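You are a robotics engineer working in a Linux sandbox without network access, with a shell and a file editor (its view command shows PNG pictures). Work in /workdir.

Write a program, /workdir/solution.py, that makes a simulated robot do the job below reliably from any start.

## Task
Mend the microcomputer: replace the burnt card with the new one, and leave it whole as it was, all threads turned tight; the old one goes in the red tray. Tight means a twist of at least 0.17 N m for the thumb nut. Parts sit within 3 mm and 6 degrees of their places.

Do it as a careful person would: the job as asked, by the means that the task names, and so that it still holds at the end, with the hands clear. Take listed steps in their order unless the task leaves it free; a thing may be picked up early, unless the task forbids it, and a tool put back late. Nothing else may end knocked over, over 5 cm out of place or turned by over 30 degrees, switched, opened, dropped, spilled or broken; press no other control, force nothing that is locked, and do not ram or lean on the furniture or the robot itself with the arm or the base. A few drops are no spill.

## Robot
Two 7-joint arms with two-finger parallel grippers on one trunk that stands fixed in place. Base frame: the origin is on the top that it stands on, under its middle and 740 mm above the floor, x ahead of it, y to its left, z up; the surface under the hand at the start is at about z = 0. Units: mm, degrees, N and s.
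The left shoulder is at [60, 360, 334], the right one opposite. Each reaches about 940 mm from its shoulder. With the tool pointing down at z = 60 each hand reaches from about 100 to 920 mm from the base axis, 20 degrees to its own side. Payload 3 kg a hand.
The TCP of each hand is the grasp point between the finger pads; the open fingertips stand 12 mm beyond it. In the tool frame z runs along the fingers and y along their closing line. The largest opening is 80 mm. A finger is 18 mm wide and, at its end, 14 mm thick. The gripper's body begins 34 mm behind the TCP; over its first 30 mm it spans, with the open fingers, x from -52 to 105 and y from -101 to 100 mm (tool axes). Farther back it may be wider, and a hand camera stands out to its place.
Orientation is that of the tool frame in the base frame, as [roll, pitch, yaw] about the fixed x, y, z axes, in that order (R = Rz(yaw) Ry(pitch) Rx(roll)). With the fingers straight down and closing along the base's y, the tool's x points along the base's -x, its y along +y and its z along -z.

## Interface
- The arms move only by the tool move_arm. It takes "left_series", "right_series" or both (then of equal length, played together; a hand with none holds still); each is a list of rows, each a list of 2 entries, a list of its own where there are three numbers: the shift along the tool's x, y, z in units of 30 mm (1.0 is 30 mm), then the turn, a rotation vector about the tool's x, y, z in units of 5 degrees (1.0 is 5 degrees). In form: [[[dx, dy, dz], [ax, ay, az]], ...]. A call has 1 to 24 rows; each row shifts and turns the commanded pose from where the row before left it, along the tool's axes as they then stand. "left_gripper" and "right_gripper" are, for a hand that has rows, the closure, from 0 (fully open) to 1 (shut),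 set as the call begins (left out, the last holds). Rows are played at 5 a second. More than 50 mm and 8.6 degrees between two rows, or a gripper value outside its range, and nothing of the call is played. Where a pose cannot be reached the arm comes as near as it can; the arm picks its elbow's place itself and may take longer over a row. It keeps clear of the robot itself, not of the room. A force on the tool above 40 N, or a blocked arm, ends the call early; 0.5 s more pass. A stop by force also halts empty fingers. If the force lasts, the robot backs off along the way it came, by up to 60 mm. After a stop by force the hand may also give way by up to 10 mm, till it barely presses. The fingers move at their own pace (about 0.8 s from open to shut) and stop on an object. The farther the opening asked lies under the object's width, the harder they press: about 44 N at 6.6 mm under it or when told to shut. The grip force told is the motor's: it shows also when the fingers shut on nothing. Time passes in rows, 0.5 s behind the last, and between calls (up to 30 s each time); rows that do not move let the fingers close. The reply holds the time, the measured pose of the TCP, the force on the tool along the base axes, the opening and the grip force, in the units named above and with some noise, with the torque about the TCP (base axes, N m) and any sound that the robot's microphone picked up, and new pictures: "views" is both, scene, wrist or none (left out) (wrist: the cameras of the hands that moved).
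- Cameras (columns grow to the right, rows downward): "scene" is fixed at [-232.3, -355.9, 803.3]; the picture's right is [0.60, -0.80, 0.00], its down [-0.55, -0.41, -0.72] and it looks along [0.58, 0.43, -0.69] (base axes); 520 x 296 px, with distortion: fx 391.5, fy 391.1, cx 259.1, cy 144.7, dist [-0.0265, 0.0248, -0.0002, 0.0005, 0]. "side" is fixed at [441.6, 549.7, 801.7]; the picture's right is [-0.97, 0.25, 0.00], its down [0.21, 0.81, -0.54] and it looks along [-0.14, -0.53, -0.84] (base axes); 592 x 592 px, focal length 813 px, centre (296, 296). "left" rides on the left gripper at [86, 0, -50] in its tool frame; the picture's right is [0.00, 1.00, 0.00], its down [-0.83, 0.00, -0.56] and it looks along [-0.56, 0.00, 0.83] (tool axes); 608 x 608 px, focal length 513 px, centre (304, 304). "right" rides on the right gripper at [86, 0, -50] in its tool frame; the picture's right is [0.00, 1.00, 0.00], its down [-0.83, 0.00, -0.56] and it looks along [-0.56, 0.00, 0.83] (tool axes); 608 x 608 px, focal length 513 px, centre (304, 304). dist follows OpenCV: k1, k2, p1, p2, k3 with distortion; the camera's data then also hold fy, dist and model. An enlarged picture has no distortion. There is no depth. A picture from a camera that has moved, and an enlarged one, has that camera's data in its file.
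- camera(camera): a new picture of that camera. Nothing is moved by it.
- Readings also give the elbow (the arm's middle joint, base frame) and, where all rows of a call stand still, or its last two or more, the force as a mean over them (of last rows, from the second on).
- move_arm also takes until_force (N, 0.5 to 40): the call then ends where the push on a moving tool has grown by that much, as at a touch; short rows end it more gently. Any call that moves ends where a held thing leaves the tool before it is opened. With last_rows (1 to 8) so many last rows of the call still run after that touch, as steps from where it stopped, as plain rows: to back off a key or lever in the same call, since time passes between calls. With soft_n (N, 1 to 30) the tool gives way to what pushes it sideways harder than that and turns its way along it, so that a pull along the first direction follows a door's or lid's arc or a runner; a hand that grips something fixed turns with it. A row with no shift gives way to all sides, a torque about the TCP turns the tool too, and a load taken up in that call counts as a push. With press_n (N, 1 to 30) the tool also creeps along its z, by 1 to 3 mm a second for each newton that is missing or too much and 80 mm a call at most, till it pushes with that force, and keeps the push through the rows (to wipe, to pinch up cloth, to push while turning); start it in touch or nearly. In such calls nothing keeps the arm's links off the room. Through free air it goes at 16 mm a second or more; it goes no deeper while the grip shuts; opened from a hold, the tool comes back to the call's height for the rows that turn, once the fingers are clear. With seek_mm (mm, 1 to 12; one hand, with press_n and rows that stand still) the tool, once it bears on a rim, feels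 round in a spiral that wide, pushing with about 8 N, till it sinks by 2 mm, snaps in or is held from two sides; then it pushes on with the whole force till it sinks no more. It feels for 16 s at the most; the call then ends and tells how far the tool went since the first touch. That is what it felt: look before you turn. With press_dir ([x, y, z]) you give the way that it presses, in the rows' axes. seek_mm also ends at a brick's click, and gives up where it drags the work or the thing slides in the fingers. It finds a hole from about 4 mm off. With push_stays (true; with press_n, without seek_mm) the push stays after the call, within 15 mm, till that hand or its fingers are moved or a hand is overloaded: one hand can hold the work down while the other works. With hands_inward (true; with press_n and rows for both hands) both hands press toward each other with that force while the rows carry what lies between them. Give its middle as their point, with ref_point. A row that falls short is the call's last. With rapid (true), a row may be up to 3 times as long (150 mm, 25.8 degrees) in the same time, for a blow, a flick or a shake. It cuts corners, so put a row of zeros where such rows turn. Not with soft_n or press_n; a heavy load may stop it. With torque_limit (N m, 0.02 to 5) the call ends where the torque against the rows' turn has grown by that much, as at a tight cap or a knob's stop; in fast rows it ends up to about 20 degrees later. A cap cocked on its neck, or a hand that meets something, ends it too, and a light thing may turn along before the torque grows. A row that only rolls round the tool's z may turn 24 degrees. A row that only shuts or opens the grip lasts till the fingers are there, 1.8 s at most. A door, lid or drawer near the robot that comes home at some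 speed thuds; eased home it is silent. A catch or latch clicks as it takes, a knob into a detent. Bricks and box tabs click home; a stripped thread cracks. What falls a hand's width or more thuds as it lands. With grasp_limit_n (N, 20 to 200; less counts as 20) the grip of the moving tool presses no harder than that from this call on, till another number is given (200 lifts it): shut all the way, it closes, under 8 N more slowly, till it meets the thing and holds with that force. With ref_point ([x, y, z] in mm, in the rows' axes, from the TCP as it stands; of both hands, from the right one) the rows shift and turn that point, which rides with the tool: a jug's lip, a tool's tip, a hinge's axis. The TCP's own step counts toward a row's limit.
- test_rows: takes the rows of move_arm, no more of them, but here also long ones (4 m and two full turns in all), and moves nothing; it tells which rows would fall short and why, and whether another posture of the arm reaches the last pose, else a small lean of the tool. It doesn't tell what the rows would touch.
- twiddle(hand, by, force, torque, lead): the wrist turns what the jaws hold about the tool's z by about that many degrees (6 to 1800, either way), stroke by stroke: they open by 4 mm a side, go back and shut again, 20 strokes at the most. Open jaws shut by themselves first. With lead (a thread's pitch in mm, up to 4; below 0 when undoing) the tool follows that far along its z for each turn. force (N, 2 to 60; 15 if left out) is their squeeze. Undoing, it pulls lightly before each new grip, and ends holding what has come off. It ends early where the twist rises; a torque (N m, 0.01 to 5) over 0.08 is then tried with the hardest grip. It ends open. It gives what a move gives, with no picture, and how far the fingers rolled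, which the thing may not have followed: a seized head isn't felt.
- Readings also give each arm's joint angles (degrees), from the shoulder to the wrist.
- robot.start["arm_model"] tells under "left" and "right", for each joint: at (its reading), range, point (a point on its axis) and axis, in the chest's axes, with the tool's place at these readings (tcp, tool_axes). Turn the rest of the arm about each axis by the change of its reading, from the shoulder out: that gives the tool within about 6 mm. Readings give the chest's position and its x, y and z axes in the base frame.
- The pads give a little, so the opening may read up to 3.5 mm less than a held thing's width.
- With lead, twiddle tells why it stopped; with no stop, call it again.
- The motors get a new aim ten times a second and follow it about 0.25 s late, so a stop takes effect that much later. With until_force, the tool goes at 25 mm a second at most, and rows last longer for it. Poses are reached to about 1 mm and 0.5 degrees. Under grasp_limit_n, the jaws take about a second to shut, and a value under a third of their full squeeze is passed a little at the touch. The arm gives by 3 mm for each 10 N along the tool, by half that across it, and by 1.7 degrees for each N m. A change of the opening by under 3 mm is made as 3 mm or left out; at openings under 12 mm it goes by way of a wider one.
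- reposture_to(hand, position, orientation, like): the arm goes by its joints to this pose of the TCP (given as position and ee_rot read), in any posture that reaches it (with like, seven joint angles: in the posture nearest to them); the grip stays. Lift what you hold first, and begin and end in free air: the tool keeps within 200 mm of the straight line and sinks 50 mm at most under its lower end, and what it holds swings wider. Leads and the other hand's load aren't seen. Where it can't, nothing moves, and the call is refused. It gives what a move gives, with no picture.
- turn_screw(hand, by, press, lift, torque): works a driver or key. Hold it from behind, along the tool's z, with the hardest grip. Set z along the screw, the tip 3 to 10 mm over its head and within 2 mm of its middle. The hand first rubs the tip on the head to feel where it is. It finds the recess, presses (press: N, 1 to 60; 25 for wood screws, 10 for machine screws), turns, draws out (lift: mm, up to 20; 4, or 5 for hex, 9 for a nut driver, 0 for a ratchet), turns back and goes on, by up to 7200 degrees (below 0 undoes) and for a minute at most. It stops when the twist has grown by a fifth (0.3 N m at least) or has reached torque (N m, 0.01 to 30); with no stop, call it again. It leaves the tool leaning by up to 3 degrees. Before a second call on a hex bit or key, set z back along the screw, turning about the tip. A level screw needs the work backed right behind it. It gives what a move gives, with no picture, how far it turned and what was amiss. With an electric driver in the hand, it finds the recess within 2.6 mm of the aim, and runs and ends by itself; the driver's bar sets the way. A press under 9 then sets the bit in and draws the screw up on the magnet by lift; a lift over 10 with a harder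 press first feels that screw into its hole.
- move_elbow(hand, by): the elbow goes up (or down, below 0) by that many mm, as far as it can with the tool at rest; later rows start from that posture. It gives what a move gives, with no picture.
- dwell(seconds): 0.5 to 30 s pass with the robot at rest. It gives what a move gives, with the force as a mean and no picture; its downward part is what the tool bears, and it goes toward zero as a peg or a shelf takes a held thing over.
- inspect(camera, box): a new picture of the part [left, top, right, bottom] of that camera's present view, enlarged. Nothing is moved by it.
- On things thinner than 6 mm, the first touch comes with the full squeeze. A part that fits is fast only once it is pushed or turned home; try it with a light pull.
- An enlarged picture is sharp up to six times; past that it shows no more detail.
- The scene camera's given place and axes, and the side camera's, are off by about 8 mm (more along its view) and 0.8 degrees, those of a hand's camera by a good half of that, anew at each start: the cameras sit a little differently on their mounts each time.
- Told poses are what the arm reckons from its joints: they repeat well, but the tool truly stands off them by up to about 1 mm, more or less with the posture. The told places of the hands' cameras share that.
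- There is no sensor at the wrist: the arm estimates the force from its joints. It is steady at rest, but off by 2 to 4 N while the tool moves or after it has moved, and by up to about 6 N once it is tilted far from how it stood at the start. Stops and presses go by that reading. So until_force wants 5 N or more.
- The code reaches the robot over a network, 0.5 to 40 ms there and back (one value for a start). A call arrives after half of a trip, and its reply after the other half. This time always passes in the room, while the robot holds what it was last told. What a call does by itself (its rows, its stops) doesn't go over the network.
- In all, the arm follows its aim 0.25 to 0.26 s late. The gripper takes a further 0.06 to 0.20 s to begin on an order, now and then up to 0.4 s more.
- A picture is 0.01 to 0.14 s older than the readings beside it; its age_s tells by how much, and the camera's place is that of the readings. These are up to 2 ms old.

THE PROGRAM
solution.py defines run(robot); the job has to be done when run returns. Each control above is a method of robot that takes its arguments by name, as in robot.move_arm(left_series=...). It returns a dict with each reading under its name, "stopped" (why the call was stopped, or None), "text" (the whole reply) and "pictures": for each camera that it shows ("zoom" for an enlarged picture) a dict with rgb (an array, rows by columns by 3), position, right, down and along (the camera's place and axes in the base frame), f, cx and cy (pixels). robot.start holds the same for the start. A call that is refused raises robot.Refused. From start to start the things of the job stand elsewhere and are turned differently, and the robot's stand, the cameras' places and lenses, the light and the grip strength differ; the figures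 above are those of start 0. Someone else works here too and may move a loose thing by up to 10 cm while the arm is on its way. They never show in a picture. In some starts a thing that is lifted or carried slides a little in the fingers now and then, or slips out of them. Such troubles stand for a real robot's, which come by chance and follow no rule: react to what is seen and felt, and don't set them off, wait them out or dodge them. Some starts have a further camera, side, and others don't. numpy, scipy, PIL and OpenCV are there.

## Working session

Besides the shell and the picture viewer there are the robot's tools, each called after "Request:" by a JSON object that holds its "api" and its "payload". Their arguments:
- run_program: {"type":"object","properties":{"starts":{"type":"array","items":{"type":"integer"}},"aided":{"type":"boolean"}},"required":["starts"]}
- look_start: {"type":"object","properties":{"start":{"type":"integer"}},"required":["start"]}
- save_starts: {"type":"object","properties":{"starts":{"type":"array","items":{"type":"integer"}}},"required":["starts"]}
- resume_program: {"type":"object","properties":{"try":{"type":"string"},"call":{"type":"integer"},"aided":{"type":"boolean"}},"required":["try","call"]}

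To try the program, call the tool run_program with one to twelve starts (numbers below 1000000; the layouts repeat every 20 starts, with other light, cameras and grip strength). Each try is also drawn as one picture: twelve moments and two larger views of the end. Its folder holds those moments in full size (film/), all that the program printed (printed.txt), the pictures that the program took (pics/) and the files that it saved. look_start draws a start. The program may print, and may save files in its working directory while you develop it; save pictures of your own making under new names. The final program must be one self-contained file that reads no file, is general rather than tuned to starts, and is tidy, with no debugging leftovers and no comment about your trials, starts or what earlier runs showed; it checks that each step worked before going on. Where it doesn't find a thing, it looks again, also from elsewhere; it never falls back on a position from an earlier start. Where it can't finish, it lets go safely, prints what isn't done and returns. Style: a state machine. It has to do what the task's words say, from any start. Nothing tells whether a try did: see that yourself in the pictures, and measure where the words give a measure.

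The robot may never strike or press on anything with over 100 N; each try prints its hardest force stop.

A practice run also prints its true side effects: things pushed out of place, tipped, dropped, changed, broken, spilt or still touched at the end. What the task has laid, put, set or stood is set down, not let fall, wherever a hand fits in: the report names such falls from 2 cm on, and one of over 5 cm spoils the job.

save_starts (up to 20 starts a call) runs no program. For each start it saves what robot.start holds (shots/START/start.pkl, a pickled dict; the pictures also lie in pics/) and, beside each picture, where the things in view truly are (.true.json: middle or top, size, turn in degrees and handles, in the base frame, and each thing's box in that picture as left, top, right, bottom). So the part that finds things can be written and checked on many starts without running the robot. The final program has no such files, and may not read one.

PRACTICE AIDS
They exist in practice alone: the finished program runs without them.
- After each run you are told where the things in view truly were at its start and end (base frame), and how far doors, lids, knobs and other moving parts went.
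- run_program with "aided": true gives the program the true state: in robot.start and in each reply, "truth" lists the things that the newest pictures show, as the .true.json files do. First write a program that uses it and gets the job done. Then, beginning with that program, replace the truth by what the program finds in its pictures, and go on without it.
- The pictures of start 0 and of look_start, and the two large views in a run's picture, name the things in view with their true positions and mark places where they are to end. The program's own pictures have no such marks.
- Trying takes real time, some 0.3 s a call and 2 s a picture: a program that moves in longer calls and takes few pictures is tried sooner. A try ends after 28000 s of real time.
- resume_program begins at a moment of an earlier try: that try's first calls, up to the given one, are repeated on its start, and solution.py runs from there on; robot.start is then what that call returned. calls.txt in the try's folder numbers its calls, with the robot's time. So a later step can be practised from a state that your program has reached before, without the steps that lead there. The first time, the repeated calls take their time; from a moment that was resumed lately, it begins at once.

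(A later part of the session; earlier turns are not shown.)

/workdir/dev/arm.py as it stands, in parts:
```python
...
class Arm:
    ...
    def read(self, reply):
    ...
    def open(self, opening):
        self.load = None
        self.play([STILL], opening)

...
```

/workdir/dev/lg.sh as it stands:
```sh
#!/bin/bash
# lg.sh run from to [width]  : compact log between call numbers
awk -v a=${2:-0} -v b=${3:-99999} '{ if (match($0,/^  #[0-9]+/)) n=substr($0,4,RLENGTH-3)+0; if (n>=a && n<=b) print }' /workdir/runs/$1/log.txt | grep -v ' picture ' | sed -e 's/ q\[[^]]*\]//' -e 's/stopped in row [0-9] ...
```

```bash
cd /workdir/dev; ./lg.sh 018_start64 249 415 190
```

```text
refit lid [279.56 -11.19 104.83 | 0 0.06 0.20] share 1 None
refit lid [279.56 -11.19 104.83 | 0 0.06 0.20] share 1 None
refit lid [279.59 -20.19 104.84 | -0.01 0.05 0.20] share 0.96 None
refit lid [279.53 -2.19 104.84 | -0 0.07 0.20] share 0.89 None
TRUE lid [279.6 -11.2 115.3] err [ 0.6 -0.2  0.3] yaw 0.2/-90.0 tilt 0.0/0
STATE put the lid on call 249
TRUE cage [279.6 -11.2  58. ] err [ 0.6 -1.2  0. ] yaw 0.2/-90.0 tilt 0.0/0
TRUE lid [279.6 -11.2 115.5] err [ 0.6 -0.2  0.5] yaw 0.2/-90.0 tilt 0.0/0
STATE set the right nut on its stud call 249
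grip left 4.2 [355.73 163.33 18.27 | -180 0 -165]
#250 t438.9 L travel<take<fetch p[356.4 163.2 150.6] y14.9 F[1.0, -2.0, 3.2] T-0.08 w36.7 
#251 t440.5 L go<travel<take p[355.9 163.6 62.8] y14.7 F[1.2, -0.1, 0.6] T-0.24 w36.7 
refit right nut [355.85 163.06 17.57 | 0.55 0.25 -75.30] share 1 [0.84]
TRUE right nut [355.9 163.1   9.1] err [-0.1 -0.9  0.1] yaw -75.3/-32.0 tilt 0.0/0
#253 t441.2 L go<grasp<take p[355.6 163.2 53.9] y15.2 F[1.8, -0.7, 2.9] T-0.02 w36.7 
#254 t442.9 L feel<grasp<take p[356.4 162.9 24.7] y15.2 F[1.7, 0.5, 2.5] T0.08 w36.7 
#255 t444.5 L feel<grasp<take p[355.5 162.8 18.3] y14.8 F[0.2, -0.6, 2.2] T-0.14 w36.7 
#256 t445.9 L shut<grasp<take p[355.6 162.9 18.2] y14.8 F[0.4, -0.9, 2.0] T-0.1 w22.7 
#257 t447.1 L feel<lift<take p[355.1 163.0 28.4] y14.8 F[1.6, 0.4, 0.1] T-0.01 w22.7 
#258 t447.9 L go<rise<travel p[354.7 162.7 47.3] y14.8 F[1.4, 0.1, 1.4] T-0.04 w22.7 
#259 t451.5 L travel<set_nut p[280.4 -82.7 153.0] y-89.6 F[0.6, -0.7, 1.3] T-0.05 w22.7 
refit cage [279.92 -11.16 105 | 0 0 0.18] share 0.99 None
refit cage [279.92 -11.16 105 | 0 0 0.18] share 0.99 None
refit cage [279.94 -20.15 105 | 0 0 0.18] share 0.83 None
refit cage [279.89 -2.15 105 | 0 0 0.18] share 0.85 None
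TRUE cage [279.9 -11.2  58. ] err [ 0.9 -1.2  0. ] yaw 0.2/-90.0 tilt 0.0/0
TRUE lid [279.9 -11.2 115.5] err [ 0.9 -0.2  0.5] yaw 0.2/-90.0 tilt 0.0/0
in hand [-1.90 0.26 1.78 | -178.38 -0.24 -90.03] share 0.93
hold [-1.90 0.26 1.78 | -178.38 -0.24 -90.03] lean 1.6 share 0.93
TRUE right nut [280.8 -84.9 142.7] err [-0.2 -0.9 -0.3] yaw -179.6/-136.0 tilt 1.8/1
#262 t453.0 L go<settle<set_nut p[279.7 -80.9 142.6] y-90.0 F[0.4, -0.4, 2.4] T-0.18 w22.7 
#263 t453.7 L go<settle<set_nut p[280.1 -81.4 139.8] y-90.0 F[0.1, -2.1, 2.0] T-0.13 w22.7 
#264 t454.4 L go<settle<set_nut p[280.0 -80.9 138.4] y-89.5 F[-0.7, -1.2, 1.9] T-0.1 w22.7 
#265 t456.9 L feel<set_nut p[279.7 -81.1 129.7] y-90.0 F[0.0, -0.2, 3.7] T0.04 w22.7 TOUCH
TRUE right nut [280.  -82.9 119.4] err [-0.  -0.9 -0.6] yaw -180.0/-136.0 tilt 0.0/0
#266 t457.8 L open<release<set_nut p[279.2 -82.0 129.7] y-90.0 F[1.3, -0.9, 3.6] T-0.01 w35.6 
#267 t458.9 L go<release<set_nut p[279.4 -82.8 174.3] y-90.0 F[2.8, -0.1, 3.4] T-0.04 w35.6 
TRUE right nut [280.1 -83.2 119.8] err [ 0.1 -1.2 -0.2] yaw 0.2/-136.0 tilt 0.0/0
STATE tighten the right nut call 267
#268 t459.7 L travel<see_cage<tighten p[280.6 -83.5 165.3] y-89.5 F[0.5, -1.2, 2.3] T-0.16 w35.6 
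refit cage [279.57 -11.59 105 | 0 0 0.07] share 0.99 None
refit cage [279.57 -11.59 105 | 0 0 0.07] share 0.99 None
refit cage [279.59 -20.58 105 | 0 0 0.06] share 0.83 None
refit cage [279.57 -2.58 105 | 0 0 0.06] share 0.83 None
TRUE cage [279.6 -11.6  58. ] err [-0.4 -1.6 -0. ] yaw 0.1/-90.0 tilt 0.0/0
TRUE lid [279.6 -11.6 115.5] err [ 0.6 -0.6  0.5] yaw 0.1/-90.0 tilt 0.0/0
TRUE right nut [279.7 -83.6 119.8] err [-0.3 -1.6 -0.2] yaw 0.1/-136.0 tilt 0.0/0
#270 t461.8 L roll_to<grip_on_stud<tighten p[281.1 -83.5 165.4] y31.7 F[1.5, -0.7, -0.4] T-0.11 w32.5 
#271 t462.7 L go<grip_on_stud<tighten p[278.7 -83.7 149.5] y30.8 F[0.2, -0.6, 4.1] T-0.12 w32.5 
#272 t464.4 L feel<grip_on_stud<tighten p[280.2 -83.9 129.0] y31.2 F[0.8, -0.7, 2.9] T-0.15 w32.5 
#273 t465.5 L shut<grip_on_stud<tighten p[279.4 -82.6 128.9] y31.2 F[-2.3, 2.6, 3.9] T-0.22 w23.8 
#274 t469.9 L roll_to<tighten p[280.1 -81.9 128.6] y-114.2 F[0.6, -0.7, 4.1] T-0.02 w23.8 TORQUE
TRUE right nut [279.7 -83.6 119.4] err [-0.3 -1.6 -0.6] yaw 0.1/78.0 tilt 0.0/0
#275 t470.8 L open<tighten p[280.2 -81.9 128.5] y-114.2 F[0.3, 0.3, 3.8] T0.1 w32.8 
height [280.14 -82.16 128.25 | 0 0 0.07] 0.86
TRUE right nut [280.1 -82.2 119.7] err [ 0.1 -0.2 -0.3] yaw 0.1/77.0 tilt 0.0/0
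TRUE right nut [279.7 -83.6 119.7] err [-0.3 -1.6 -0.3] yaw 0.1/77.0 tilt 0.0/0
#277 t471.5 L go<rise<travel p[279.7 -82.0 155.8] y-114.2 F[-0.8, 0.8, 1.2] T0.0 w32.8 
#278 t472.6 L travel<see_cage<undo p[279.4 -83.5 165.6] y-90.1 F[1.0, -0.9, 0.6] T-0.01 w32.8 
refit cage [279.81 -11.42 105 | 0 0 0.07] share 0.99 None
refit cage [279.81 -11.42 105 | 0 0 0.07] share 0.99 None
refit cage [279.82 -20.41 105 | 0 0 0.06] share 0.82 None
refit cage [279.80 -2.41 105 | 0 0 0.06] share 0.84 None
TRUE cage [279.8 -11.4  58. ] err [-0.2 -1.4  0. ] yaw 0.1/-90.0 tilt 0.0/0
TRUE lid [279.8 -11.4 115.5] err [ 0.8 -0.4  0.5] yaw 0.1/-90.0 tilt 0.0/0
TRUE right nut [279.9 -83.4 119.7] err [-0.1 -1.4 -0.3] yaw 0.1/77.0 tilt 0.0/0
#280 t474.9 L roll_to<grip_on_stud<undo p[280.2 -84.1 166.2] y-249.2 F[-0.1, 1.0, 1.1] T-0.17 w32.8 
#281 t475.8 L go<grip_on_stud<undo p[279.9 -82.7 148.6] y-248.2 F[1.0, 0.4, 3.5] T-0.07 w32.8 
#282 t477.3 L feel<grip_on_stud<undo p[280.0 -83.6 129.0] y-248.7 F[2.0, -0.5, 2.0] T-0.07 w32.8 
#283 t478.4 L shut<grip_on_stud<undo p[280.5 -83.4 129.0] y-248.7 F[2.4, 0.0, 3.4] T-0.21 w23.8 
#284 t481.4 L roll_to<undo<tighten p[279.2 -83.3 129.3] y31.8 F[-0.2, 4.7, 2.7] T0.02 w23.5 
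TRUE right nut [279.9 -83.4 119.8] err [-0.1 -0.4 -0.2] yaw 0.1/-3.0 tilt 0.0/0
#285 t483.1 L feel<undo<tighten p[279.5 -83.5 135.0] y31.5 F[2.0, 1.4, 0.0] T-0.13 w23.5 
#286 t484.4 L feel<lift<undo p[279.7 -83.6 144.9] y31.5 F[1.3, 0.1, 1.8] T-0.15 w23.5 
STATE set the right nut on its stud call 286
#287 t485.2 L go<rise<travel p[279.7 -83.5 150.0] y31.5 F[2.1, 0.3, 0.5] T-0.11 w23.5 
#288 t488.7 L travel<set_nut p[279.7 -83.3 153.5] y-89.6 F[0.1, 0.9, 2.6] T-0.13 w23.5 
refit cage [279.58 -11.47 105 | 0 0 0.20] share 0.88 None
refit cage [279.58 -11.47 105 | 0 0 0.20] share 0.88 None
refit cage [279.61 -20.48 105 | 0 0 0.19] share 0.71 None
refit cage [279.55 -2.50 105 | 0 0 0.19] share 0.70 None
TRUE cage [279.6 -11.5  58. ] err [ 0.6 -1.5  0. ] yaw 0.2/-90.0 tilt 0.0/0
TRUE lid [279.6 -11.5 115.5] err [ 0.6 -0.5  0.5] yaw 0.2/-90.0 tilt 0.0/0
in hand [-2.43 0.06 1.90 | -178.82 0.17 -89.95] share 0.93
hold [-2.43 0.06 1.90 | -178.82 0.17 -89.95] lean 1.2 share 0.93
TRUE right nut [279.8 -85.9 143.1] err [-0.2 -0.9 -0.9] yaw -179.6/-125.0 tilt 1.1/0
#291 t490.3 L go<settle<set_nut p[279.4 -81.6 142.6] y-90.2 F[-0.2, -1.5, 2.8] T0.0 w23.5 
#292 t491.0 L go<settle<set_nut p[280.2 -81.0 140.2] y-89.7 F[-0.1, -1.3, 3.3] T0.01 w23.5 
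#293 t491.7 L go<settle<set_nut p[280.5 -80.9 138.1] y-89.6 F[0.9, -0.1, 2.4] T-0.04 w23.5 
#294 t494.4 L feel<set_nut p[279.3 -81.3 129.6] y-90.1 F[0.5, -1.5, -0.4] T-0.07 w23.5 TOUCH
TRUE right nut [279.4 -83.7 119.2] err [ 0.4 -1.7 -0.8] yaw 179.9/-126.0 tilt 0.0/0
#295 t495.3 L open<release<set_nut p[278.9 -80.8 130.6] y-90.1 F[1.9, 0.1, 1.6] T0.01 w35.6 
#296 t496.6 L go<release<set_nut p[278.7 -81.4 176.1] y-90.1 F[-0.1, -0.2, 1.7] T-0.22 w35.6 
TRUE right nut [279.8 -83.5 119.8] err [ 0.8 -1.5 -0.2] yaw 0.2/-126.0 tilt 0.0/0
STATE tighten the right nut call 296
#297 t497.3 L travel<see_cage<tighten p[279.7 -83.5 164.7] y-89.7 F[1.8, -0.1, 3.4] T-0.15 w35.6 
refit cage [279.52 -11.39 105 | 0 0 -0.10] share 0.99 None
refit cage [279.52 -11.39 105 | 0 0 -0.10] share 0.99 None
refit cage [279.51 -20.38 105 | 0 0 -0.10] share 0.82 None
refit cage [279.54 -2.38 105 | 0 0 -0.10] share 0.83 None
TRUE cage [279.5 -11.4  58. ] err [ 0.5 -1.4  0. ] yaw -0.1/-90.0 tilt 0.0/0
TRUE lid [279.5 -11.4 115.5] err [ 0.5 -0.4  0.5] yaw -0.1/-90.0 tilt 0.0/0
TRUE right nut [279.4 -83.4 119.8] err [ 0.4 -1.4 -0.2] yaw -0.1/-126.0 tilt 0.0/0
#299 t499.4 L roll_to<grip_on_stud<tighten p[279.7 -83.9 164.0] y31.8 F[0.9, 0.2, 1.7] T-0.09 w32.5 
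#300 t500.3 L go<grip_on_stud<tighten p[279.6 -82.7 150.2] y30.8 F[0.6, -0.9, 3.7] T0.0 w32.5 
#301 t502.1 L feel<grip_on_stud<tighten p[279.3 -83.6 128.3] y31.3 F[-0.1, 0.0, 2.3] T-0.05 w32.5 
#302 t503.1 L shut<grip_on_stud<tighten p[278.6 -82.7 128.2] y31.3 F[-2.0, 4.3, 3.6] T-0.11 w24.4 
#303 t507.6 L roll_to<tighten p[279.6 -83.2 127.4] y-248.5 F[1.9, 1.7, 4.5] T0.03 w24.4 
TRUE right nut [279.4 -83.4 119. ] err [ 0.4 -1.4  0. ] yaw -0.1/-45.0 tilt 0.0/0
#304 t508.5 L open<tighten p[278.7 -83.8 127.2] y-248.6 F[-0.6, -0.8, 5.1] T0.06 w33.3 
height [279.95 -83.97 127.84 | 0 0 -0.10] 0.88
TRUE right nut [279.9 -84.  119.3] err [ 0.9 -2.   0.3] yaw -0.1/-45.0 tilt 0.0/0
TRUE right nut [279.4 -83.4 119.3] err [ 0.4 -1.4  0.3] yaw -0.1/-45.0 tilt 0.0/0
#306 t511.4 L roll_to<grip_on_stud<tighten p[279.7 -84.0 127.0] y31.6 F[1.8, -1.3, 1.6] T-0.09 w33.3 
#307 t512.1 L go<grip_on_stud<tighten p[278.7 -83.3 128.8] y31.1 F[-0.1, -0.5, 0.8] T-0.09 w33.3 
#308 t513.2 L shut<grip_on_stud<tighten p[278.7 -82.9 128.6] y31.1 F[-1.2, 2.6, 1.5] T-0.04 w23.8 
#309 t517.1 L roll_to<tighten p[279.5 -82.8 127.7] y-248.7 F[1.0, 0.1, 4.4] T-0.2 w23.8 
TRUE right nut [279.4 -83.4 118.6] err [ 0.4 -1.4  0.6] yaw -0.1/34.0 tilt 0.0/0
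#310 t518.5 L open<tighten p[279.4 -82.9 126.8] y-248.8 F[1.4, 0.9, 3.1] T-0.03 w32.8 
height [279.96 -83.95 127.10 | 0 0 -0.10] 0.88
TRUE right nut [280.  -84.  118.6] err [ 1.  -2.   0.6] yaw -0.1/34.0 tilt 0.0/0
TRUE right nut [279.4 -83.4 118.6] err [ 0.4 -1.4  0.6] yaw -0.1/34.0 tilt 0.0/0
#312 t521.5 L roll_to<grip_on_stud<tighten p[279.2 -83.5 126.5] y31.7 F[-0.3, -0.6, 0.9] T-0.05 w32.8 
#313 t522.2 L go<grip_on_stud<tighten p[279.1 -83.6 127.9] y31.3 F[0.0, 0.4, 1.3] T-0.09 w32.8 
#314 t523.3 L shut<grip_on_stud<tighten p[279.0 -82.8 127.9] y31.3 F[-2.4, 0.0, 2.4] T-0.02 w22.7 
#315 t527.1 L roll_to<tighten p[279.5 -83.0 127.2] y-249.2 F[1.3, -0.4, 4.0] T-0.05 w22.7 
TRUE right nut [279.4 -83.4 117.8] err [ 0.4 -1.4 -0.2] yaw -0.1/112.0 tilt 0.0/0
#316 t528.0 L open<tighten p[279.4 -83.0 126.2] y-248.7 F[2.0, -1.4, 2.8] T0.09 w32.5 
height [280.12 -83.84 126.56 | 0 0 -0.10] 0.91
TRUE right nut [280.1 -83.8 118.1] err [ 1.1 -1.8  0.1] yaw -0.1/112.0 tilt 0.0/0
TRUE right nut [279.4 -83.4 118.1] err [ 0.4 -1.4  0.1] yaw -0.1/112.0 tilt 0.0/0
#318 t531.0 L roll_to<grip_on_stud<tighten p[279.4 -83.3 126.5] y31.5 F[1.9, 2.7, 1.8] T-0.2 w32.5 
#319 t531.7 L go<grip_on_stud<tighten p[279.4 -83.1 127.7] y31.1 F[1.2, 1.9, 1.5] T0.0 w32.5 
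#320 t532.8 L shut<grip_on_stud<tighten p[279.1 -82.6 127.6] y31.1 F[-0.6, 3.5, 2.7] T0.01 w23.5 
#321 t535.7 L roll_to<tighten p[279.1 -82.6 126.9] y-248.9 F[-1.7, 2.0, 1.5] T-0.01 w23.2 
TRUE right nut [279.4 -83.4 117.3] err [ 0.4 -0.4  0.3] yaw -0.1/-165.0 tilt 0.0/0
#322 t536.6 L open<tighten p[280.1 -83.2 127.8] y-248.9 F[0.5, -0.8, 3.2] T0.0 w33.3 
height [279.76 -83.80 125.43 | 0 0 -0.10] 0.91
TRUE right nut [279.8 -83.8 116.9] err [ 0.8 -0.8 -0.1] yaw -0.1/-166.0 tilt 0.0/0
TRUE right nut [279.4 -83.4 116.9] err [ 0.4 -0.4 -0.1] yaw -0.1/-166.0 tilt 0.0/0
#324 t539.5 L roll_to<grip_on_stud<tighten p[279.4 -83.7 127.9] y31.6 F[0.4, -1.0, 1.9] T-0.09 w33.3 
#325 t540.2 L go<grip_on_stud<tighten p[279.4 -83.4 126.3] y31.4 F[0.4, -0.8, 2.3] T-0.01 w33.3 
#326 t541.3 L shut<grip_on_stud<tighten p[279.8 -82.4 126.4] y31.4 F[1.4, 1.0, 3.8] T0.02 w24.1 
#327 t544.2 L roll_to<tighten p[278.8 -81.9 125.8] y-249.1 F[-0.9, -1.3, 3.6] T-0.05 w24.1 
TRUE right nut [279.4 -83.4 116.2] err [ 0.4 -0.4  0.2] yaw -0.1/-85.0 tilt 0.0/0
#328 t545.1 L open<tighten p[279.7 -82.8 126.7] y-249.0 F[1.3, -1.2, 1.4] T-0.16 w33.0 
height [279.67 -84.09 124.77 | 0 0 -0.10] 0.92
TRUE right nut [279.7 -84.1 116.3] err [ 0.7 -1.1  0.3] yaw -0.1/-86.0 tilt 0.0/0
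TRUE right nut [279.4 -83.4 116.3] err [ 0.4 -0.4  0.3] yaw -0.1/-86.0 tilt 0.0/0
#330 t548.1 L roll_to<grip_on_stud<tighten p[279.4 -82.5 125.9] y31.7 F[2.0, -1.8, 3.4] T-0.14 w33.0 
#331 t548.8 L go<grip_on_stud<tighten p[279.6 -83.8 126.0] y31.3 F[0.4, -0.8, 0.5] T-0.01 w33.0 
#332 t549.9 L shut<grip_on_stud<tighten p[279.1 -83.0 125.8] y31.3 F[-1.1, 1.4, 3.1] T-0.22 w24.1 
#333 t552.7 L roll_to<tighten p[279.3 -82.8 125.5] y-94.2 F[2.1, -1.3, 0.0] T0.09 w24.1 TORQUE
TRUE right nut [279.4 -83.4 115.9] err [ 0.4 -0.4 -0.1] yaw -0.1/148.0 tilt 0.0/0
#334 t554.0 L open<tighten p[279.3 -82.8 125.4] y-94.2 F[2.2, -1.4, 0.0] T0.08 w33.0 
height [279.15 -82.15 124.26 | 0 0 -0.10] 0.89
TRUE right nut [279.2 -82.1 115.8] err [ 0.2  0.9 -0.2] yaw -0.1/148.0 tilt 0.0/0
TRUE right nut [279.4 -83.4 115.8] err [ 0.4 -0.4 -0.2] yaw -0.1/148.0 tilt 0.0/0
#336 t554.8 L go<rise<travel p[278.6 -82.4 152.7] y-94.3 F[2.7, 0.4, -0.1] T-0.12 w33.0 
#337 t555.7 L travel<see_cage<undo p[279.3 -83.4 165.4] y-90.1 F[0.6, -0.8, 1.2] T0.02 w33.0 
refit cage [278.93 -12.06 105 | 0 0 0.14] share 0.98 None
refit cage [278.93 -12.06 105 | 0 0 0.13] share 0.98 None
refit cage [278.95 -21.05 105 | 0 0 0.13] share 0.82 None
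refit cage [278.91 -3.05 105 | 0 0 0.13] share 0.82 None
TRUE cage [278.9 -12.1  58. ] err [-0.1 -1.1  0. ] yaw 0.1/-90.0 tilt 0.0/0
TRUE lid [278.9 -12.1 115.5] err [-0.1 -1.1  0.5] yaw 0.1/-90.0 tilt 0.0/0
TRUE right nut [279.1 -84.1 115.8] err [ 0.1 -1.1 -0.2] yaw 0.1/148.0 tilt 0.0/0
#339 t558.0 L roll_to<grip_on_stud<undo p[279.8 -84.3 164.8] y-248.9 F[2.5, 0.9, 2.7] T0.17 w33.0 
#340 t558.9 L go<grip_on_stud<undo p[278.5 -83.8 145.0] y-248.6 F[1.1, 0.0, 2.0] T0.02 w33.0 
#341 t560.4 L feel<grip_on_stud<undo p[279.1 -84.2 126.2] y-248.6 F[1.5, -1.5, 1.5] T-0.03 w33.0 
#342 t561.5 L shut<grip_on_stud<undo p[279.4 -84.1 126.2] y-248.6 F[1.4, -0.6, 1.9] T-0.04 w23.5 
#343 t564.4 L roll_to<undo<tighten p[279.0 -82.7 127.0] y31.3 F[-1.5, 2.8, 4.8] T0.03 w22.7 
TRUE right nut [279.1 -84.1 116.5] err [ 0.1 -1.1 -0.5] yaw 0.1/75.0 tilt 0.0/0
#344 t565.9 L open<undo<tighten p[279.0 -82.7 127.0] y31.5 F[0.7, -0.9, 2.5] T-0.08 w32.8 
#345 t568.8 L roll_to<grip_on_stud<undo p[279.7 -83.7 125.5] y-249.6 F[1.1, 0.7, 0.5] T0.06 w32.8 
#346 t569.5 L go<grip_on_stud<undo p[278.9 -84.7 126.5] y-248.1 F[1.3, -0.3, 3.6] T-0.06 w32.8 
#347 t570.6 L shut<grip_on_stud<undo p[279.7 -84.3 126.5] y-248.0 F[2.3, 1.0, 2.6] T-0.28 w23.5 
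#348 t573.5 L roll_to<undo<tighten p[278.8 -83.5 127.4] y31.4 F[-1.5, 2.3, 4.2] T-0.19 w22.7 
TRUE right nut [279.1 -84.1 117.3] err [ 0.1 -1.1  0.3] yaw 0.1/-13.0 tilt 0.0/0
#349 t574.9 L feel<undo<tighten p[278.7 -83.5 127.4] y31.3 F[0.4, -1.0, 1.7] T-0.22 w22.7 TOUCH
#350 t575.8 L open<undo<tighten p[279.2 -83.9 127.2] y31.3 F[0.8, -0.7, 2.2] T-0.01 w32.8 
#351 t578.7 L roll_to<grip_on_stud<undo p[278.7 -83.9 127.3] y-249.7 F[-0.2, 0.0, 1.3] T-0.07 w32.8 
#352 t579.4 L go<grip_on_stud<undo p[279.7 -84.3 127.1] y-247.9 F[1.4, 0.4, 0.7] T-0.16 w32.8 
#353 t580.5 L shut<grip_on_stud<undo p[279.5 -84.4 127.1] y-247.9 F[1.2, 0.1, 0.6] T-0.19 w23.5 
#354 t583.5 L roll_to<undo<tighten p[278.9 -83.4 127.7] y31.4 F[-0.2, 1.8, 5.2] T-0.05 w22.7 
TRUE right nut [279.1 -84.1 118.1] err [ 0.1 -1.1  0.1] yaw 0.1/-103.0 tilt 0.0/0
#355 t584.9 L feel<undo<tighten p[278.9 -83.4 127.7] y31.4 F[1.4, -0.2, 2.6] T-0.01 w22.7 TOUCH
#356 t585.8 L open<undo<tighten p[279.9 -84.4 128.1] y30.9 F[0.5, 0.6, 2.3] T0.03 w32.8 
#357 t588.7 L roll_to<grip_on_stud<undo p[278.9 -84.4 127.9] y-249.0 F[-0.8, 1.4, 2.0] T0.03 w32.8 
#358 t589.4 L go<grip_on_stud<undo p[279.3 -84.2 128.0] y-248.4 F[-1.0, 0.4, 0.9] T-0.04 w32.8 
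#359 t590.5 L shut<grip_on_stud<undo p[279.2 -84.3 128.0] y-248.4 F[-1.4, 0.2, 1.1] T0.01 w23.5 
#360 t593.4 L roll_to<undo<tighten p[278.7 -83.9 128.7] y31.8 F[-3.0, 3.2, 3.3] T-0.04 w23.5 
TRUE right nut [279.1 -84.1 118.9] err [ 0.1 -0.1 -0.1] yaw 0.1/176.0 tilt 0.0/0
#361 t594.8 L feel<undo<tighten p[278.7 -83.9 128.7] y31.8 F[-0.2, 0.3, 0.5] T-0.05 w23.5 TOUCH
#362 t595.7 L open<undo<tighten p[279.4 -84.4 128.5] y31.3 F[0.2, 1.5, 2.0] T-0.14 w33.6 
#363 t598.7 L roll_to<grip_on_stud<undo p[279.8 -84.0 128.7] y-248.9 F[0.6, 2.3, 1.5] T0.01 w33.6 
#364 t599.4 L go<grip_on_stud<undo p[279.0 -84.6 128.6] y-248.7 F[0.2, 2.7, 0.4] T-0.04 w33.6 
#365 t600.5 L shut<grip_on_stud<undo p[279.5 -84.5 128.6] y-248.6 F[1.3, -1.3, 2.3] T-0.08 w24.1 
#366 t603.4 L roll_to<undo<tighten p[278.1 -84.1 129.6] y31.4 F[-0.7, 4.4, 4.9] T0.06 w24.1 
TRUE right nut [279.1 -84.1 119.6] err [ 0.1 -0.1 -0.4] yaw 0.1/95.0 tilt 0.0/0
#367 t604.8 L feel<undo<tighten p[278.1 -84.1 129.6] y31.4 F[0.9, 1.5, 1.2] T0.06 w24.1 TOUCH
#368 t605.7 L open<undo<tighten p[279.1 -84.8 129.4] y31.4 F[2.4, -0.4, 2.1] T0.08 w33.0 
#369 t608.6 L roll_to<grip_on_stud<undo p[278.9 -84.2 129.5] y-249.2 F[-0.4, 0.1, 2.7] T-0.02 w33.0 
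#370 t609.3 L go<grip_on_stud<undo p[279.3 -84.2 129.5] y-248.3 F[-0.2, -1.1, 1.5] T0.01 w33.0 
#371 t610.8 L shut<grip_on_stud<undo p[279.4 -84.0 129.3] y-248.3 F[0.1, -0.3, 1.8] T-0.02 w24.1 
#372 t613.7 L roll_to<undo<tighten p[279.1 -84.1 129.7] y31.6 F[2.3, 1.8, 5.0] T-0.09 w24.1 
TRUE right nut [279.1 -84.1 119.8] err [ 0.1 -0.1 -0.2] yaw 0.1/15.0 tilt 0.0/0
#373 t615.4 L feel<undo<tighten p[278.8 -83.8 134.7] y31.3 F[1.5, -0.6, 1.2] T-0.05 w24.1 
#374 t616.7 L feel<lift<undo p[278.8 -84.0 145.2] y31.3 F[-1.0, -0.7, 1.4] T0.0 w24.1 
STATE set the right nut on its stud call 374
#375 t617.5 L go<rise<travel p[278.5 -83.8 150.1] y31.3 F[1.4, -1.4, -0.1] T-0.03 w24.1 
#376 t621.2 L travel<set_nut p[279.8 -84.0 153.2] y-89.7 F[0.9, 1.3, 1.0] T-0.1 w24.1 
refit cage [278.14 -12.41 105 | 0 0 0.57] share 0.98 None
refit cage [278.13 -12.41 105 | 0 0 0.57] share 0.98 None
refit cage [278.23 -21.41 105 | 0 0 0.56] share 0.80 None
refit cage [278.05 -3.42 105 | 0 0 0.57] share 0.83 None
TRUE cage [278.1 -12.4  58. ] err [ 0.1 -0.4  0. ] yaw 0.6/-89.0 tilt 0.0/0
TRUE lid [278.1 -12.4 115.5] err [ 0.1 -0.4  0.5] yaw 0.6/-89.0 tilt 0.0/0
in hand [-1.11 -0.09 1.61 | -178.21 0.01 -89.92] share 0.95
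hold [-1.11 -0.09 1.61 | -178.21 0.01 -89.92] lean 1.8 share 0.95
TRUE right nut [279.7 -85.4 143.1] err [-0.3 -0.4 -0.9] yaw -179.8/-106.0 tilt 1.9/0
#379 t622.8 L go<settle<set_nut p[278.6 -84.4 143.5] y-89.8 F[1.5, -0.9, 3.4] T-0.06 w24.1 
#380 t623.5 L go<settle<set_nut p[279.0 -81.9 138.9] y-89.2 F[0.3, 0.3, 3.2] T-0.07 w24.1 
#381 t624.2 L go<settle<set_nut p[278.6 -84.0 138.1] y-89.2 F[2.2, 2.1, 2.2] T-0.04 w24.1 
#382 t626.5 L feel<set_nut p[279.0 -83.4 129.9] y-89.7 F[1.7, 0.2, 1.5] T0.04 w24.1 TOUCH
TRUE right nut [278.9 -84.5 119.8] err [-0.1 -0.5 -0.2] yaw -179.8/-106.0 tilt 0.0/0
#383 t627.4 L open<release<set_nut p[278.9 -83.5 129.9] y-89.7 F[1.6, -0.3, 1.6] T0.05 w36.1 
#384 t628.8 L go<release<set_nut p[278.6 -85.1 175.4] y-89.7 F[1.0, 0.4, 1.7] T-0.19 w36.1 
TRUE right nut [278.9 -84.4 119.8] err [-0.1 -0.4 -0.2] yaw 0.6/-106.0 tilt 0.0/0
STATE tighten the right nut call 384
#385 t629.5 L travel<see_cage<tighten p[278.9 -84.4 164.4] y-89.3 F[0.4, -0.5, 2.1] T0.05 w36.1 
refit cage [277.71 -13.06 105 | 0 0 0.55] share 0.99 None
refit cage [277.71 -13.06 105 | 0 0 0.55] share 0.99 None
refit cage [277.80 -22.04 105 | 0 0 0.55] share 0.83 None
refit cage [277.62 -4.04 105 | 0 0 0.55] share 0.83 None
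TRUE cage [277.7 -13.1  58. ] err [-0.3 -1.1  0. ] yaw 0.6/-89.0 tilt 0.0/0
TRUE lid [277.7 -13.1 115.5] err [ 0.7 -1.1  0.5] yaw 0.6/-89.0 tilt 0.0/0
TRUE right nut [278.4 -85.1 119.8] err [-0.6 -1.1 -0.2] yaw 0.6/-106.0 tilt 0.0/0
#387 t631.7 L roll_to<grip_on_stud<tighten p[279.0 -84.5 164.6] y31.5 F[1.3, -1.0, 3.9] T-0.06 w33.0 
#388 t632.6 L go<grip_on_stud<tighten p[278.8 -84.7 149.6] y30.6 F[1.7, -0.7, 0.7] T-0.11 w33.0 
#389 t634.3 L feel<grip_on_stud<tighten p[278.8 -85.6 129.3] y31.2 F[0.5, -0.6, 3.4] T0.06 w33.0 
#390 t635.4 L shut<grip_on_stud<tighten p[277.7 -84.6 129.0] y31.1 F[-1.9, 3.9, 3.6] T-0.22 w22.7 
#391 t636.8 L roll_to<tighten p[277.6 -83.9 129.1] y-0.3 F[1.5, 1.2, 1.5] T0.01 w22.7 TORQUE
TRUE right nut [278.4 -85.1 119.7] err [-0.6 -1.1 -0.3] yaw 0.6/-136.0 tilt 0.0/0
#392 t637.7 L open<tighten p[277.5 -84.0 129.1] y-0.7 F[1.4, 0.4, 1.8] T-0.07 w32.5 
height [278.32 -84.57 128.23 | 0 0 0.55] 0.92
TRUE right nut [278.3 -84.6 119.7] err [-0.7 -0.6 -0.3] yaw 0.6/-136.0 tilt 0.0/0
TRUE right nut [278.4 -85.1 119.7] err [-0.6 -1.1 -0.3] yaw 0.6/-136.0 tilt 0.0/0
#394 t638.4 L go<rise<travel p[277.9 -83.9 157.0] y-0.7 F[-0.9, 0.5, 1.6] T0.0 w32.5 
#395 t641.1 L travel<see_cage<undo p[278.4 -85.9 164.9] y-89.6 F[0.1, 0.5, 3.0] T0.14 w32.5 
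refit cage [277.61 -13.05 105 | 0 0 0.85] share 0.99 None
refit cage [277.61 -13.05 105 | 0 0 0.85] share 0.99 None
refit cage [277.75 -22.04 105 | 0 0 0.84] share 0.83 None
refit cage [277.49 -4.04 105 | 0 0 0.84] share 0.83 None
TRUE cage [277.6 -13.   58. ] err [-0.4 -1.   0. ] yaw 0.8/-89.0 tilt 0.0/0
TRUE lid [277.6 -13.  115.5] err [ 0.6 -0.   0.5] yaw 0.8/-89.0 tilt 0.0/0
TRUE right nut [278.7 -85.  119.7] err [-0.3 -1.  -0.3] yaw 0.8/-136.0 tilt 0.0/0
#397 t643.7 L roll_to<grip_on_stud<undo p[278.4 -85.1 164.5] y-249.1 F[2.2, -0.9, 2.1] T-0.15 w32.5 
#398 t644.6 L go<grip_on_stud<undo p[278.3 -85.3 149.2] y-248.2 F[2.2, 0.5, 3.1] T-0.12 w32.5 
#399 t646.1 L feel<grip_on_stud<undo p[278.6 -85.0 129.7] y-248.7 F[1.6, 0.0, 2.2] T0.08 w32.5 
#400 t647.2 L shut<grip_on_stud<undo p[279.0 -84.8 129.7] y-249.2 F[0.7, 0.6, 1.9] T-0.12 w24.1 
#401 t650.1 L roll_to<undo<tighten p[278.4 -84.7 129.9] y31.4 F[3.4, 1.2, 1.2] T0.0 w24.1 
TRUE right nut [278.7 -85.  119.8] err [-0.3 -1.  -0.2] yaw 0.8/144.0 tilt 0.0/0
#402 t651.8 L feel<undo<tighten p[278.9 -84.7 135.5] y31.2 F[2.1, -0.4, 1.3] T-0.1 w24.1 
#403 t653.1 L feel<lift<undo p[278.5 -84.8 145.4] y31.2 F[0.0, -3.3, 3.0] T-0.05 w24.1 
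STATE set the right nut on its stud call 403
#404 t653.9 L go<rise<travel p[278.7 -84.6 150.7] y31.2 F[0.6, 0.6, 0.4] T-0.08 w24.1 
#405 t657.4 L travel<set_nut p[278.2 -85.0 153.4] y-88.7 F[0.9, 0.7, 0.3] T0.03 w24.1 
refit cage [277.58 -12.95 105 | 0 0 0.82] share 0.98 None
refit cage [277.58 -12.95 105 | 0 0 0.82] share 0.98 None
refit cage [277.71 -21.94 105 | 0 0 0.82] share 0.83 None
refit cage [277.46 -3.95 105 | 0 0 0.82] share 0.84 None
TRUE cage [277.6 -13.   58. ] err [-0.4 -1.   0. ] yaw 0.8/-89.0 tilt 0.0/0
TRUE lid [277.6 -13.  115.5] err [0.6 0.  0.5] yaw 0.8/-89.0 tilt 0.0/0
in hand [-1.30 0.08 1.67 | -178.72 0.75 -90.08] share 0.93
hold [-1.30 0.08 1.67 | -178.72 0.75 -90.08] lean 1.3 share 0.93
TRUE right nut [278.2 -86.5 143.2] err [ 0.2 -0.5 -0.8] yaw -178.6/24.0 tilt 1.7/0
#408 t659.0 L go<settle<set_nut p[279.8 -83.9 142.4] y-89.6 F[1.5, -2.0, 2.3] T-0.02 w24.1 
#409 t659.7 L go<settle<set_nut p[277.9 -83.2 140.1] y-89.1 F[0.3, -1.6, 2.5] T-0.06 w24.1 
#410 t660.4 L go<settle<set_nut p[278.8 -84.3 137.3] y-89.1 F[-0.7, 1.2, 3.8] T-0.08 w24.1 
#411 t662.6 L feel<set_nut p[278.6 -83.6 129.9] y-89.1 F[0.8, -0.1, 1.7] T0.0 w24.1 TOUCH
TRUE right nut [278.7 -84.9 119.7] err [-0.3 -0.9 -0.3] yaw -179.0/24.0 tilt 0.0/0
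#412 t663.5 L open<release<set_nut p[278.5 -83.6 129.8] y-89.1 F[0.4, -0.3, 1.7] T-0.01 w36.1 
#413 t664.8 L go<release<set_nut p[278.8 -84.5 175.2] y-89.1 F[1.0, 0.3, 0.0] T-0.16 w36.1 
TRUE right nut [278.6 -84.9 119.8] err [-0.4 -0.9 -0.2] yaw 0.8/24.0 tilt 0.0/0
STATE tighten the right nut call 413
#414 t665.5 L travel<see_cage<tighten p[279.1 -84.4 164.9] y-89.1 F[1.2, -0.1, 1.8] T0.07 w36.1 
refit cage [277.56 -13.32 105 | 0 0 0.71] share 0.98 None
refit cage [277.56 -13.32 105 | 0 0 0.71] share 0.98 None
refit cage [277.68 -22.33 105 | 0 0 0.70] share 0.83 None
refit cage [277.47 -4.33 105 | 0 0 0.69] share 0.82 None
TRUE cage [277.6 -13.3  58. ] err [-0.4 -1.3  0. ] yaw 0.7/-89.0 tilt 0.0/0
TRUE lid [277.6 -13.3 115.5] err [ 0.6 -0.3  0.5] yaw 0.7/-89.0 tilt 0.0/0
TRUE right nut [278.5 -85.3 119.8] err [-0.5 -1.3 -0.2] yaw 0.7/24.0 tilt 0.0/0
```

```bash
cd /workdir/dev; cat > /tmp/tq.py <<'EOF'
import re,glob
import numpy as np
for f in sorted(glob.glob('/workdir/runs/01[2-9]_start*/log.txt')):
    L=open(f).read().split('\n')
    out=[];Ts=[]
    for i,l in enumerate(L):
        m=re.search(r' T(-?[\d.]+) w',l)
        if m and ('roll_to<grip_on' in l or 'go<' in l): Ts.append(float(m.group(1)))
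        if 'roll_to<tighten' in l:
            h=next((x for x in L[i:i+8] if x.strip().startswith('height')),None)
            z=float(h.split()[3])-122 if h else -9
            out.append(('*' if 'torque grew' in l else '')+'%.1f'%z)
        if re.search(r'[LR] tighten ',l) or re.search(r'[LR] tighten<',l):
            out.append('TW(%s)|'%' '.join(re.findall(r'T-?[\d.]+|rolled[^|]*?-?\d+',l)))
    print(f.split('/')[-2],'sd %.2f'%np.std(Ts) if Ts else '',' '.join(out))
EOF
python3 /tmp/tq.py; grep -h -E "[LR] tighten" ../runs/018_start64/log.txt | cut -c1-600
```

```text
012_start20  
012_start21  
012_start22  
012_start3  
012_start4  
013_start28  
013_start3  
013_start4  
014_start40 sd 0.09 2.2 4.4 3.7 2.8 2.8 1.4 *1.5 *0.5 TW(T0.07 rolled: 45)|
014_start41 sd 0.09 
014_start46 sd 0.11 
014_start58 sd 0.07 4.5 3.9 3.0 2.3 1.5 0.5 *-0.1 TW(T0.01 rolled: 145)|
015_start42 sd 0.17 
015_start45 sd 0.13 
015_start47 sd 0.12 
016_start42 sd 0.17 
017_start42 sd 0.14 6.2 5.1 4.2 3.6 2.9 2.0 1.4 *0.4 TW(T-0.2 rolled: 63)| 5.7 5.0 4.2 3.3 2.5 2.0 *1.6 5.6 4.9 4.0 3.4 2.5 1.9 1.1 0.6 *-0.0 TW(T-0.08 rolled: 63)|
017_start47 sd 0.12 5.6 4.9 4.2 3.4 2.5 1.8 1.2 *0.5 TW(T0.1 rolled: 38)| 5.8 5.0 4.2 3.5 2.6 2.0 1.3 *0.5 TW(T-0.11 rolled: 1)|
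017_start49 sd 0.09 5.9 5.1 4.3 3.5 2.7 2.2 1.3 0.9 *0.2 TW(T0.13 rolled: 38)| 5.9 5.0 4.3 3.5 2.8 1.9 1.2 *0.5 TW(T0.04 rolled: 2)|
017_start55 sd 0.08 5.8 5.1 4.2 3.6 2.7 1.8 1.1 *0.3 TW(T-0.03 rolled: 194)| 5.9 5.1 4.2 3.3 2.6 1.9 1.3 *0.6 TW(T-0.04 rolled: 18)|
017_start56 sd 0.06 
017_start61 sd 0.10 5.8 5.1 4.2 3.7 2.5 2.1 1.3 *0.7 TW(T0.11 rolled: 51)| 5.4 4.8 3.9 3.4 2.5 1.7 1.2 0.5 *0.4 TW(T-0.05 rolled: 154)|
018_start56 sd 0.06 6.0 5.2 4.4 3.6 3.0 2.1 1.3 *0.7 TW(T-0.06 rolled: 1)| 5.5 4.5 3.9 3.1 2.6 1.8 0.9 *0.2 TW(T-0.18 rolled: 2)|
018_start62 sd 0.08 5.7 5.0 4.2 3.5 2.8 2.0 1.3 *0.7 TW(T-0.03 rolled: 169)| 5.5 4.4 3.8 3.3 2.2 1.8 0.7 *0.3 TW(T-0.02 rolled: 37)|
018_start63 sd 0.11 5.6 5.1 4.5 3.5 2.6 2.2 1.4 *0.8 TW(T-0.03 rolled: 1)| 5.7 5.1 4.0 3.1 2.5 1.8 1.0 *0.7 TW(T0.06 rolled: 192)|
018_start64 sd 0.09 *6.2 5.8 5.1 4.6 3.4 2.8 *2.3 *6.2 6.1 5.2 4.4 3.6 2.9 1.8 1.2 *0.8 TW(T-0.02 rolled: 48)| 5.4 4.6 4.0 3.1 2.4 1.6 0.9 *0.4 TW(T0.04 rolled: 18)|
018_start65 sd 0.13 5.8 *5.0 5.3 4.8 4.1 3.3 2.6 1.8 1.0 *0.3 TW(T0.24 rolled: 2)| 5.9 5.0 4.2 3.4 2.8 2.0 1.2 0.5 *0.6 TW(T-0.08 rolled: 39)|
018_start66 sd 0.17 5.7 5.1 4.3 3.5 2.8 1.9 1.1 *0.6 TW(T-0.19 rolled: 2)| 5.6 4.9 4.0 3.3 2.7 2.1 1.3 *0.4 TW(T-0.12 rolled: 2)|
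018_start68 sd 0.10 5.5 4.7 3.8 3.2 2.7 1.9 0.9 0.1 *0.2 TW(T-0.16 rolled: 210)| 5.5 4.9 3.9 3.3 *2.8 5.7 4.8 *4.2 5.7 4.8 4.1 3.4 2.8 *2.2 5.7 4.9 4.0 3.5 2.5 2.0 *1.1 TW(T0.04 rolled: 286)|
018_start70 sd 0.06 5.8 5.0 4.5 3.5 2.7 2.0 1.2 *0.4 TW(T0.01 rolled: 1)| 5.5 4.8 4.0 3.2 2.2 1.5 0.8 *0.2 TW(T-0.07 rolled: 173)|
018_start71 sd 0.13 
018_start72 sd 0.10 5.3 4.5 3.6 3.0 2.2 1.5 0.5 *-0.1 TW(T0.07 rolled: 202)| 5.7 *5.3 5.6 4.8 4.3 3.4 2.6 1.9 1.0 *0.6 TW(T-0.02 rolled: 21)|
  #468 t761.9 L tighten p[277.6 -85.3 124.3] y-104.0 F[1.9, -2.1, 1.4] T-0.02 w37.8 q[33, 14, 28, 138, -13, 29, -30] fingers rolled: 48.0 | strokes: 2 | stopped: the twist at the wrist rose to the torque asked for
  #549 t894.0 R tighten p[275.3 58.4 123.7] y84.1 F[0.8, -1.1, 0.8] T0.04 w38.1 q[36, 10, 25, 143, -9, 27, -14] fingers rolled: 18.0 | strokes: 2 | stopped: the twist at the wrist rose to the torque asked for
```

```bash
cd /workdir/dev; cat > /tmp/tq2.py <<'EOF'
import re,glob
for f in sorted(glob.glob('/workdir/runs/01[4-9]_start*/log.txt')):
    L=open(f).read().split('\n')
    for i,l in enumerate(L):
        if re.search(r'[LR] tighten p',l):
            side='right' if ' L ' in l else 'left'
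            def last(rng,pat):
                for k in rng:
                    if 0<=k<len(L):
                        m=re.search(pat,L[k])
                        if m: return float(m.group(1))
            pn='TRUE %s nut.*yaw \S+/(\S+)'%side; pc='TRUE cage.*yaw (\S+)/'
            n0=last(range(i,i-30,-1),pn); n1=last(range(i,i+20),pn)
            c0=last(range(i,i-200,-1),pc); c1=last(range(i,i+20),pc)
            st=[x for x in L[i-14:i] if 'roll_to<tighten' in x]
            y=re.search(r' y(\S+)',st[-1]).group(1) if st else ''
            print(f.split('/')[-2],side,'stop at',y,'nut',n0,n1,'d %.0f'%((n1-n0+180)%360-180) if None not in (n0,n1) else '','cage d %.1f'%(c1-c0) if None not in (c0,c1) else '',l.split(']')[-1][:50])
EOF
python3 /tmp/tq2.py; ls ../runs/018_start64 | head -30; cat ../runs/018_start64/printed.txt | tail -5
```

```text
014_start40 right stop at -2.6 nut None None  cage d -0.4  fingers rolled: 45.0 | strokes: 2 | stopped: the 
014_start58 right stop at -212.1 nut None None  cage d -0.7  fingers rolled: 145.0 | strokes: 6 | stopped: the
017_start42 right stop at -233.4 nut -99.0 -123.0 d -24 cage d 0.0  fingers rolled: 63.0 | strokes: 3 | stopped: the 
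017_start42 left stop at 207.0 nut 93.0 92.0 d -1 cage d -0.5  fingers rolled: 63.0 | strokes: 2 | stopped: the 
017_start47 right stop at -217.8 nut -83.0 -84.0 d -1 cage d -0.5  fingers rolled: 38.0 | strokes: 2 | stopped: the 
017_start47 left stop at -23.2 nut 157.0 154.0 d -3 cage d -0.7  fingers rolled: 1.0 | strokes: 2 | stopped: the t
017_start49 right stop at -5.7 nut 84.0 83.0 d -1 cage d 0.1  fingers rolled: 38.0 | strokes: 2 | stopped: the 
017_start49 left stop at -14.1 nut -149.0 -159.0 d -10 cage d -0.6  fingers rolled: 2.0 | strokes: 2 | stopped: the t
017_start55 right stop at -244.4 nut -155.0 -165.0 d -10 cage d -1.6  fingers rolled: 194.0 | strokes: 5 | stopped: the
017_start55 left stop at 10.0 nut 144.0 142.0 d -2 cage d -0.3  fingers rolled: 18.0 | strokes: 2 | stopped: the 
017_start61 right stop at -216.3 nut 47.0 25.0 d -22 cage d -0.1  fingers rolled: 51.0 | strokes: 2 | stopped: the 
017_start61 left stop at 232.7 nut -38.0 -38.0 d 0 cage d -0.1  fingers rolled: 154.0 | strokes: 5 | stopped: the
018_start56 right stop at -238.1 nut 167.0 165.0 d -2 cage d 0.6  fingers rolled: 1.0 | strokes: 2 | stopped: the t
018_start56 left stop at -27.6 nut 152.0 148.0 d -4 cage d -0.5  fingers rolled: 2.0 | strokes: 2 | stopped: the t
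018_start62 right stop at -218.5 nut -84.0 -85.0 d -1 cage d 0.3  fingers rolled: 169.0 | strokes: 5 | stopped: the
018_start62 left stop at 24.1 nut 166.0 166.0 d 0 cage d -0.1  fingers rolled: 37.0 | strokes: 2 | stopped: the 
018_start63 right stop at -202.8 nut -68.0 -83.0 d -15 cage d -0.4  fingers rolled: 1.0 | strokes: 2 | stopped: the t
018_start63 left stop at -22.1 nut 158.0 157.0 d -1 cage d 0.0  fingers rolled: 192.0 | strokes: 5 | stopped: the
018_start64 right stop at -233.3 nut -8.0 -12.0 d -4 cage d -0.1  fingers rolled: 48.0 | strokes: 2 | stopped: the 
018_start64 left stop at -0.9 nut -136.0 -137.0 d -1 cage d -0.4  fingers rolled: 18.0 | strokes: 2 | stopped: the 
018_start65 right stop at -212.3 nut -123.0 -125.0 d -2 cage d -0.1  fingers rolled: 2.0 | strokes: 2 | stopped: the t
018_start65 left stop at 219.2 nut -141.0 -141.0 d 0 cage d 0.1  fingers rolled: 39.0 | strokes: 2 | stopped: the 
018_start66 right stop at -248.2 nut -158.0 -165.0 d -7 cage d -0.3  fingers rolled: 2.0 | strokes: 2 | stopped: the t
018_start66 left stop at -30.1 nut 105.0 103.0 d -2 cage d -0.1  fingers rolled: 2.0 | strokes: 2 | stopped: the t
018_start68 right stop at -6.6 nut 143.0 142.0 d -1 cage d -0.6  fingers rolled: 210.0 | strokes: 6 | stopped: the
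018_start68 left stop at 2.5 nut -132.0 -71.0 d 61 cage d 0.4  fingers rolled: 286.0 | strokes: 4 | stopped: the
018_start70 right stop at -239.1 nut 166.0 166.0 d 0 cage d -0.1  | fingers rolled: 1.0 | strokes: 2 | stopped: the
018_start70 left stop at -10.2 nut -100.0 -108.0 d -8 cage d -0.3  | fingers rolled: 173.0 | strokes: 4 | stopped: t
018_start72 right stop at -213.2 nut 146.0 144.0 d -2 cage d -0.8  fingers rolled: 202.0 | strokes: 5 | stopped: the
018_start72 left stop at 3.6 nut 138.0 138.0 d 0 cage d -0.6  fingers rolled: 21.0 | strokes: 2 | stopped: the 
calls.txt
film
film.png
log.txt
pics
printed.txt
solution.py
state_0000.bin
state_0020.bin
state_0067.bin
state_0074.bin
state_0136.bin
state_0143.bin
state_0163.bin
state_0177.bin
state_0184.bin
state_0189.bin
state_0217.bin
state_0224.bin
state_0249.bin
state_0267.bin
state_0286.bin
state_0296.bin
state_0374.bin
state_0384.bin
state_0403.bin
state_0413.bin
state_0471.bin
state_0494.bin
state_0552.bin
The microcomputer is mended./tmp/tq2.py:12: SyntaxWarning: invalid escape sequence '\S'
  pn='TRUE %s nut.*yaw \S+/(\S+)'%side; pc='TRUE cage.*yaw (\S+)/'
/tmp/tq2.py:12: SyntaxWarning: invalid escape sequence '\S'
  pn='TRUE %s nut.*yaw \S+/(\S+)'%side; pc='TRUE cage.*yaw (\S+)/'
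```

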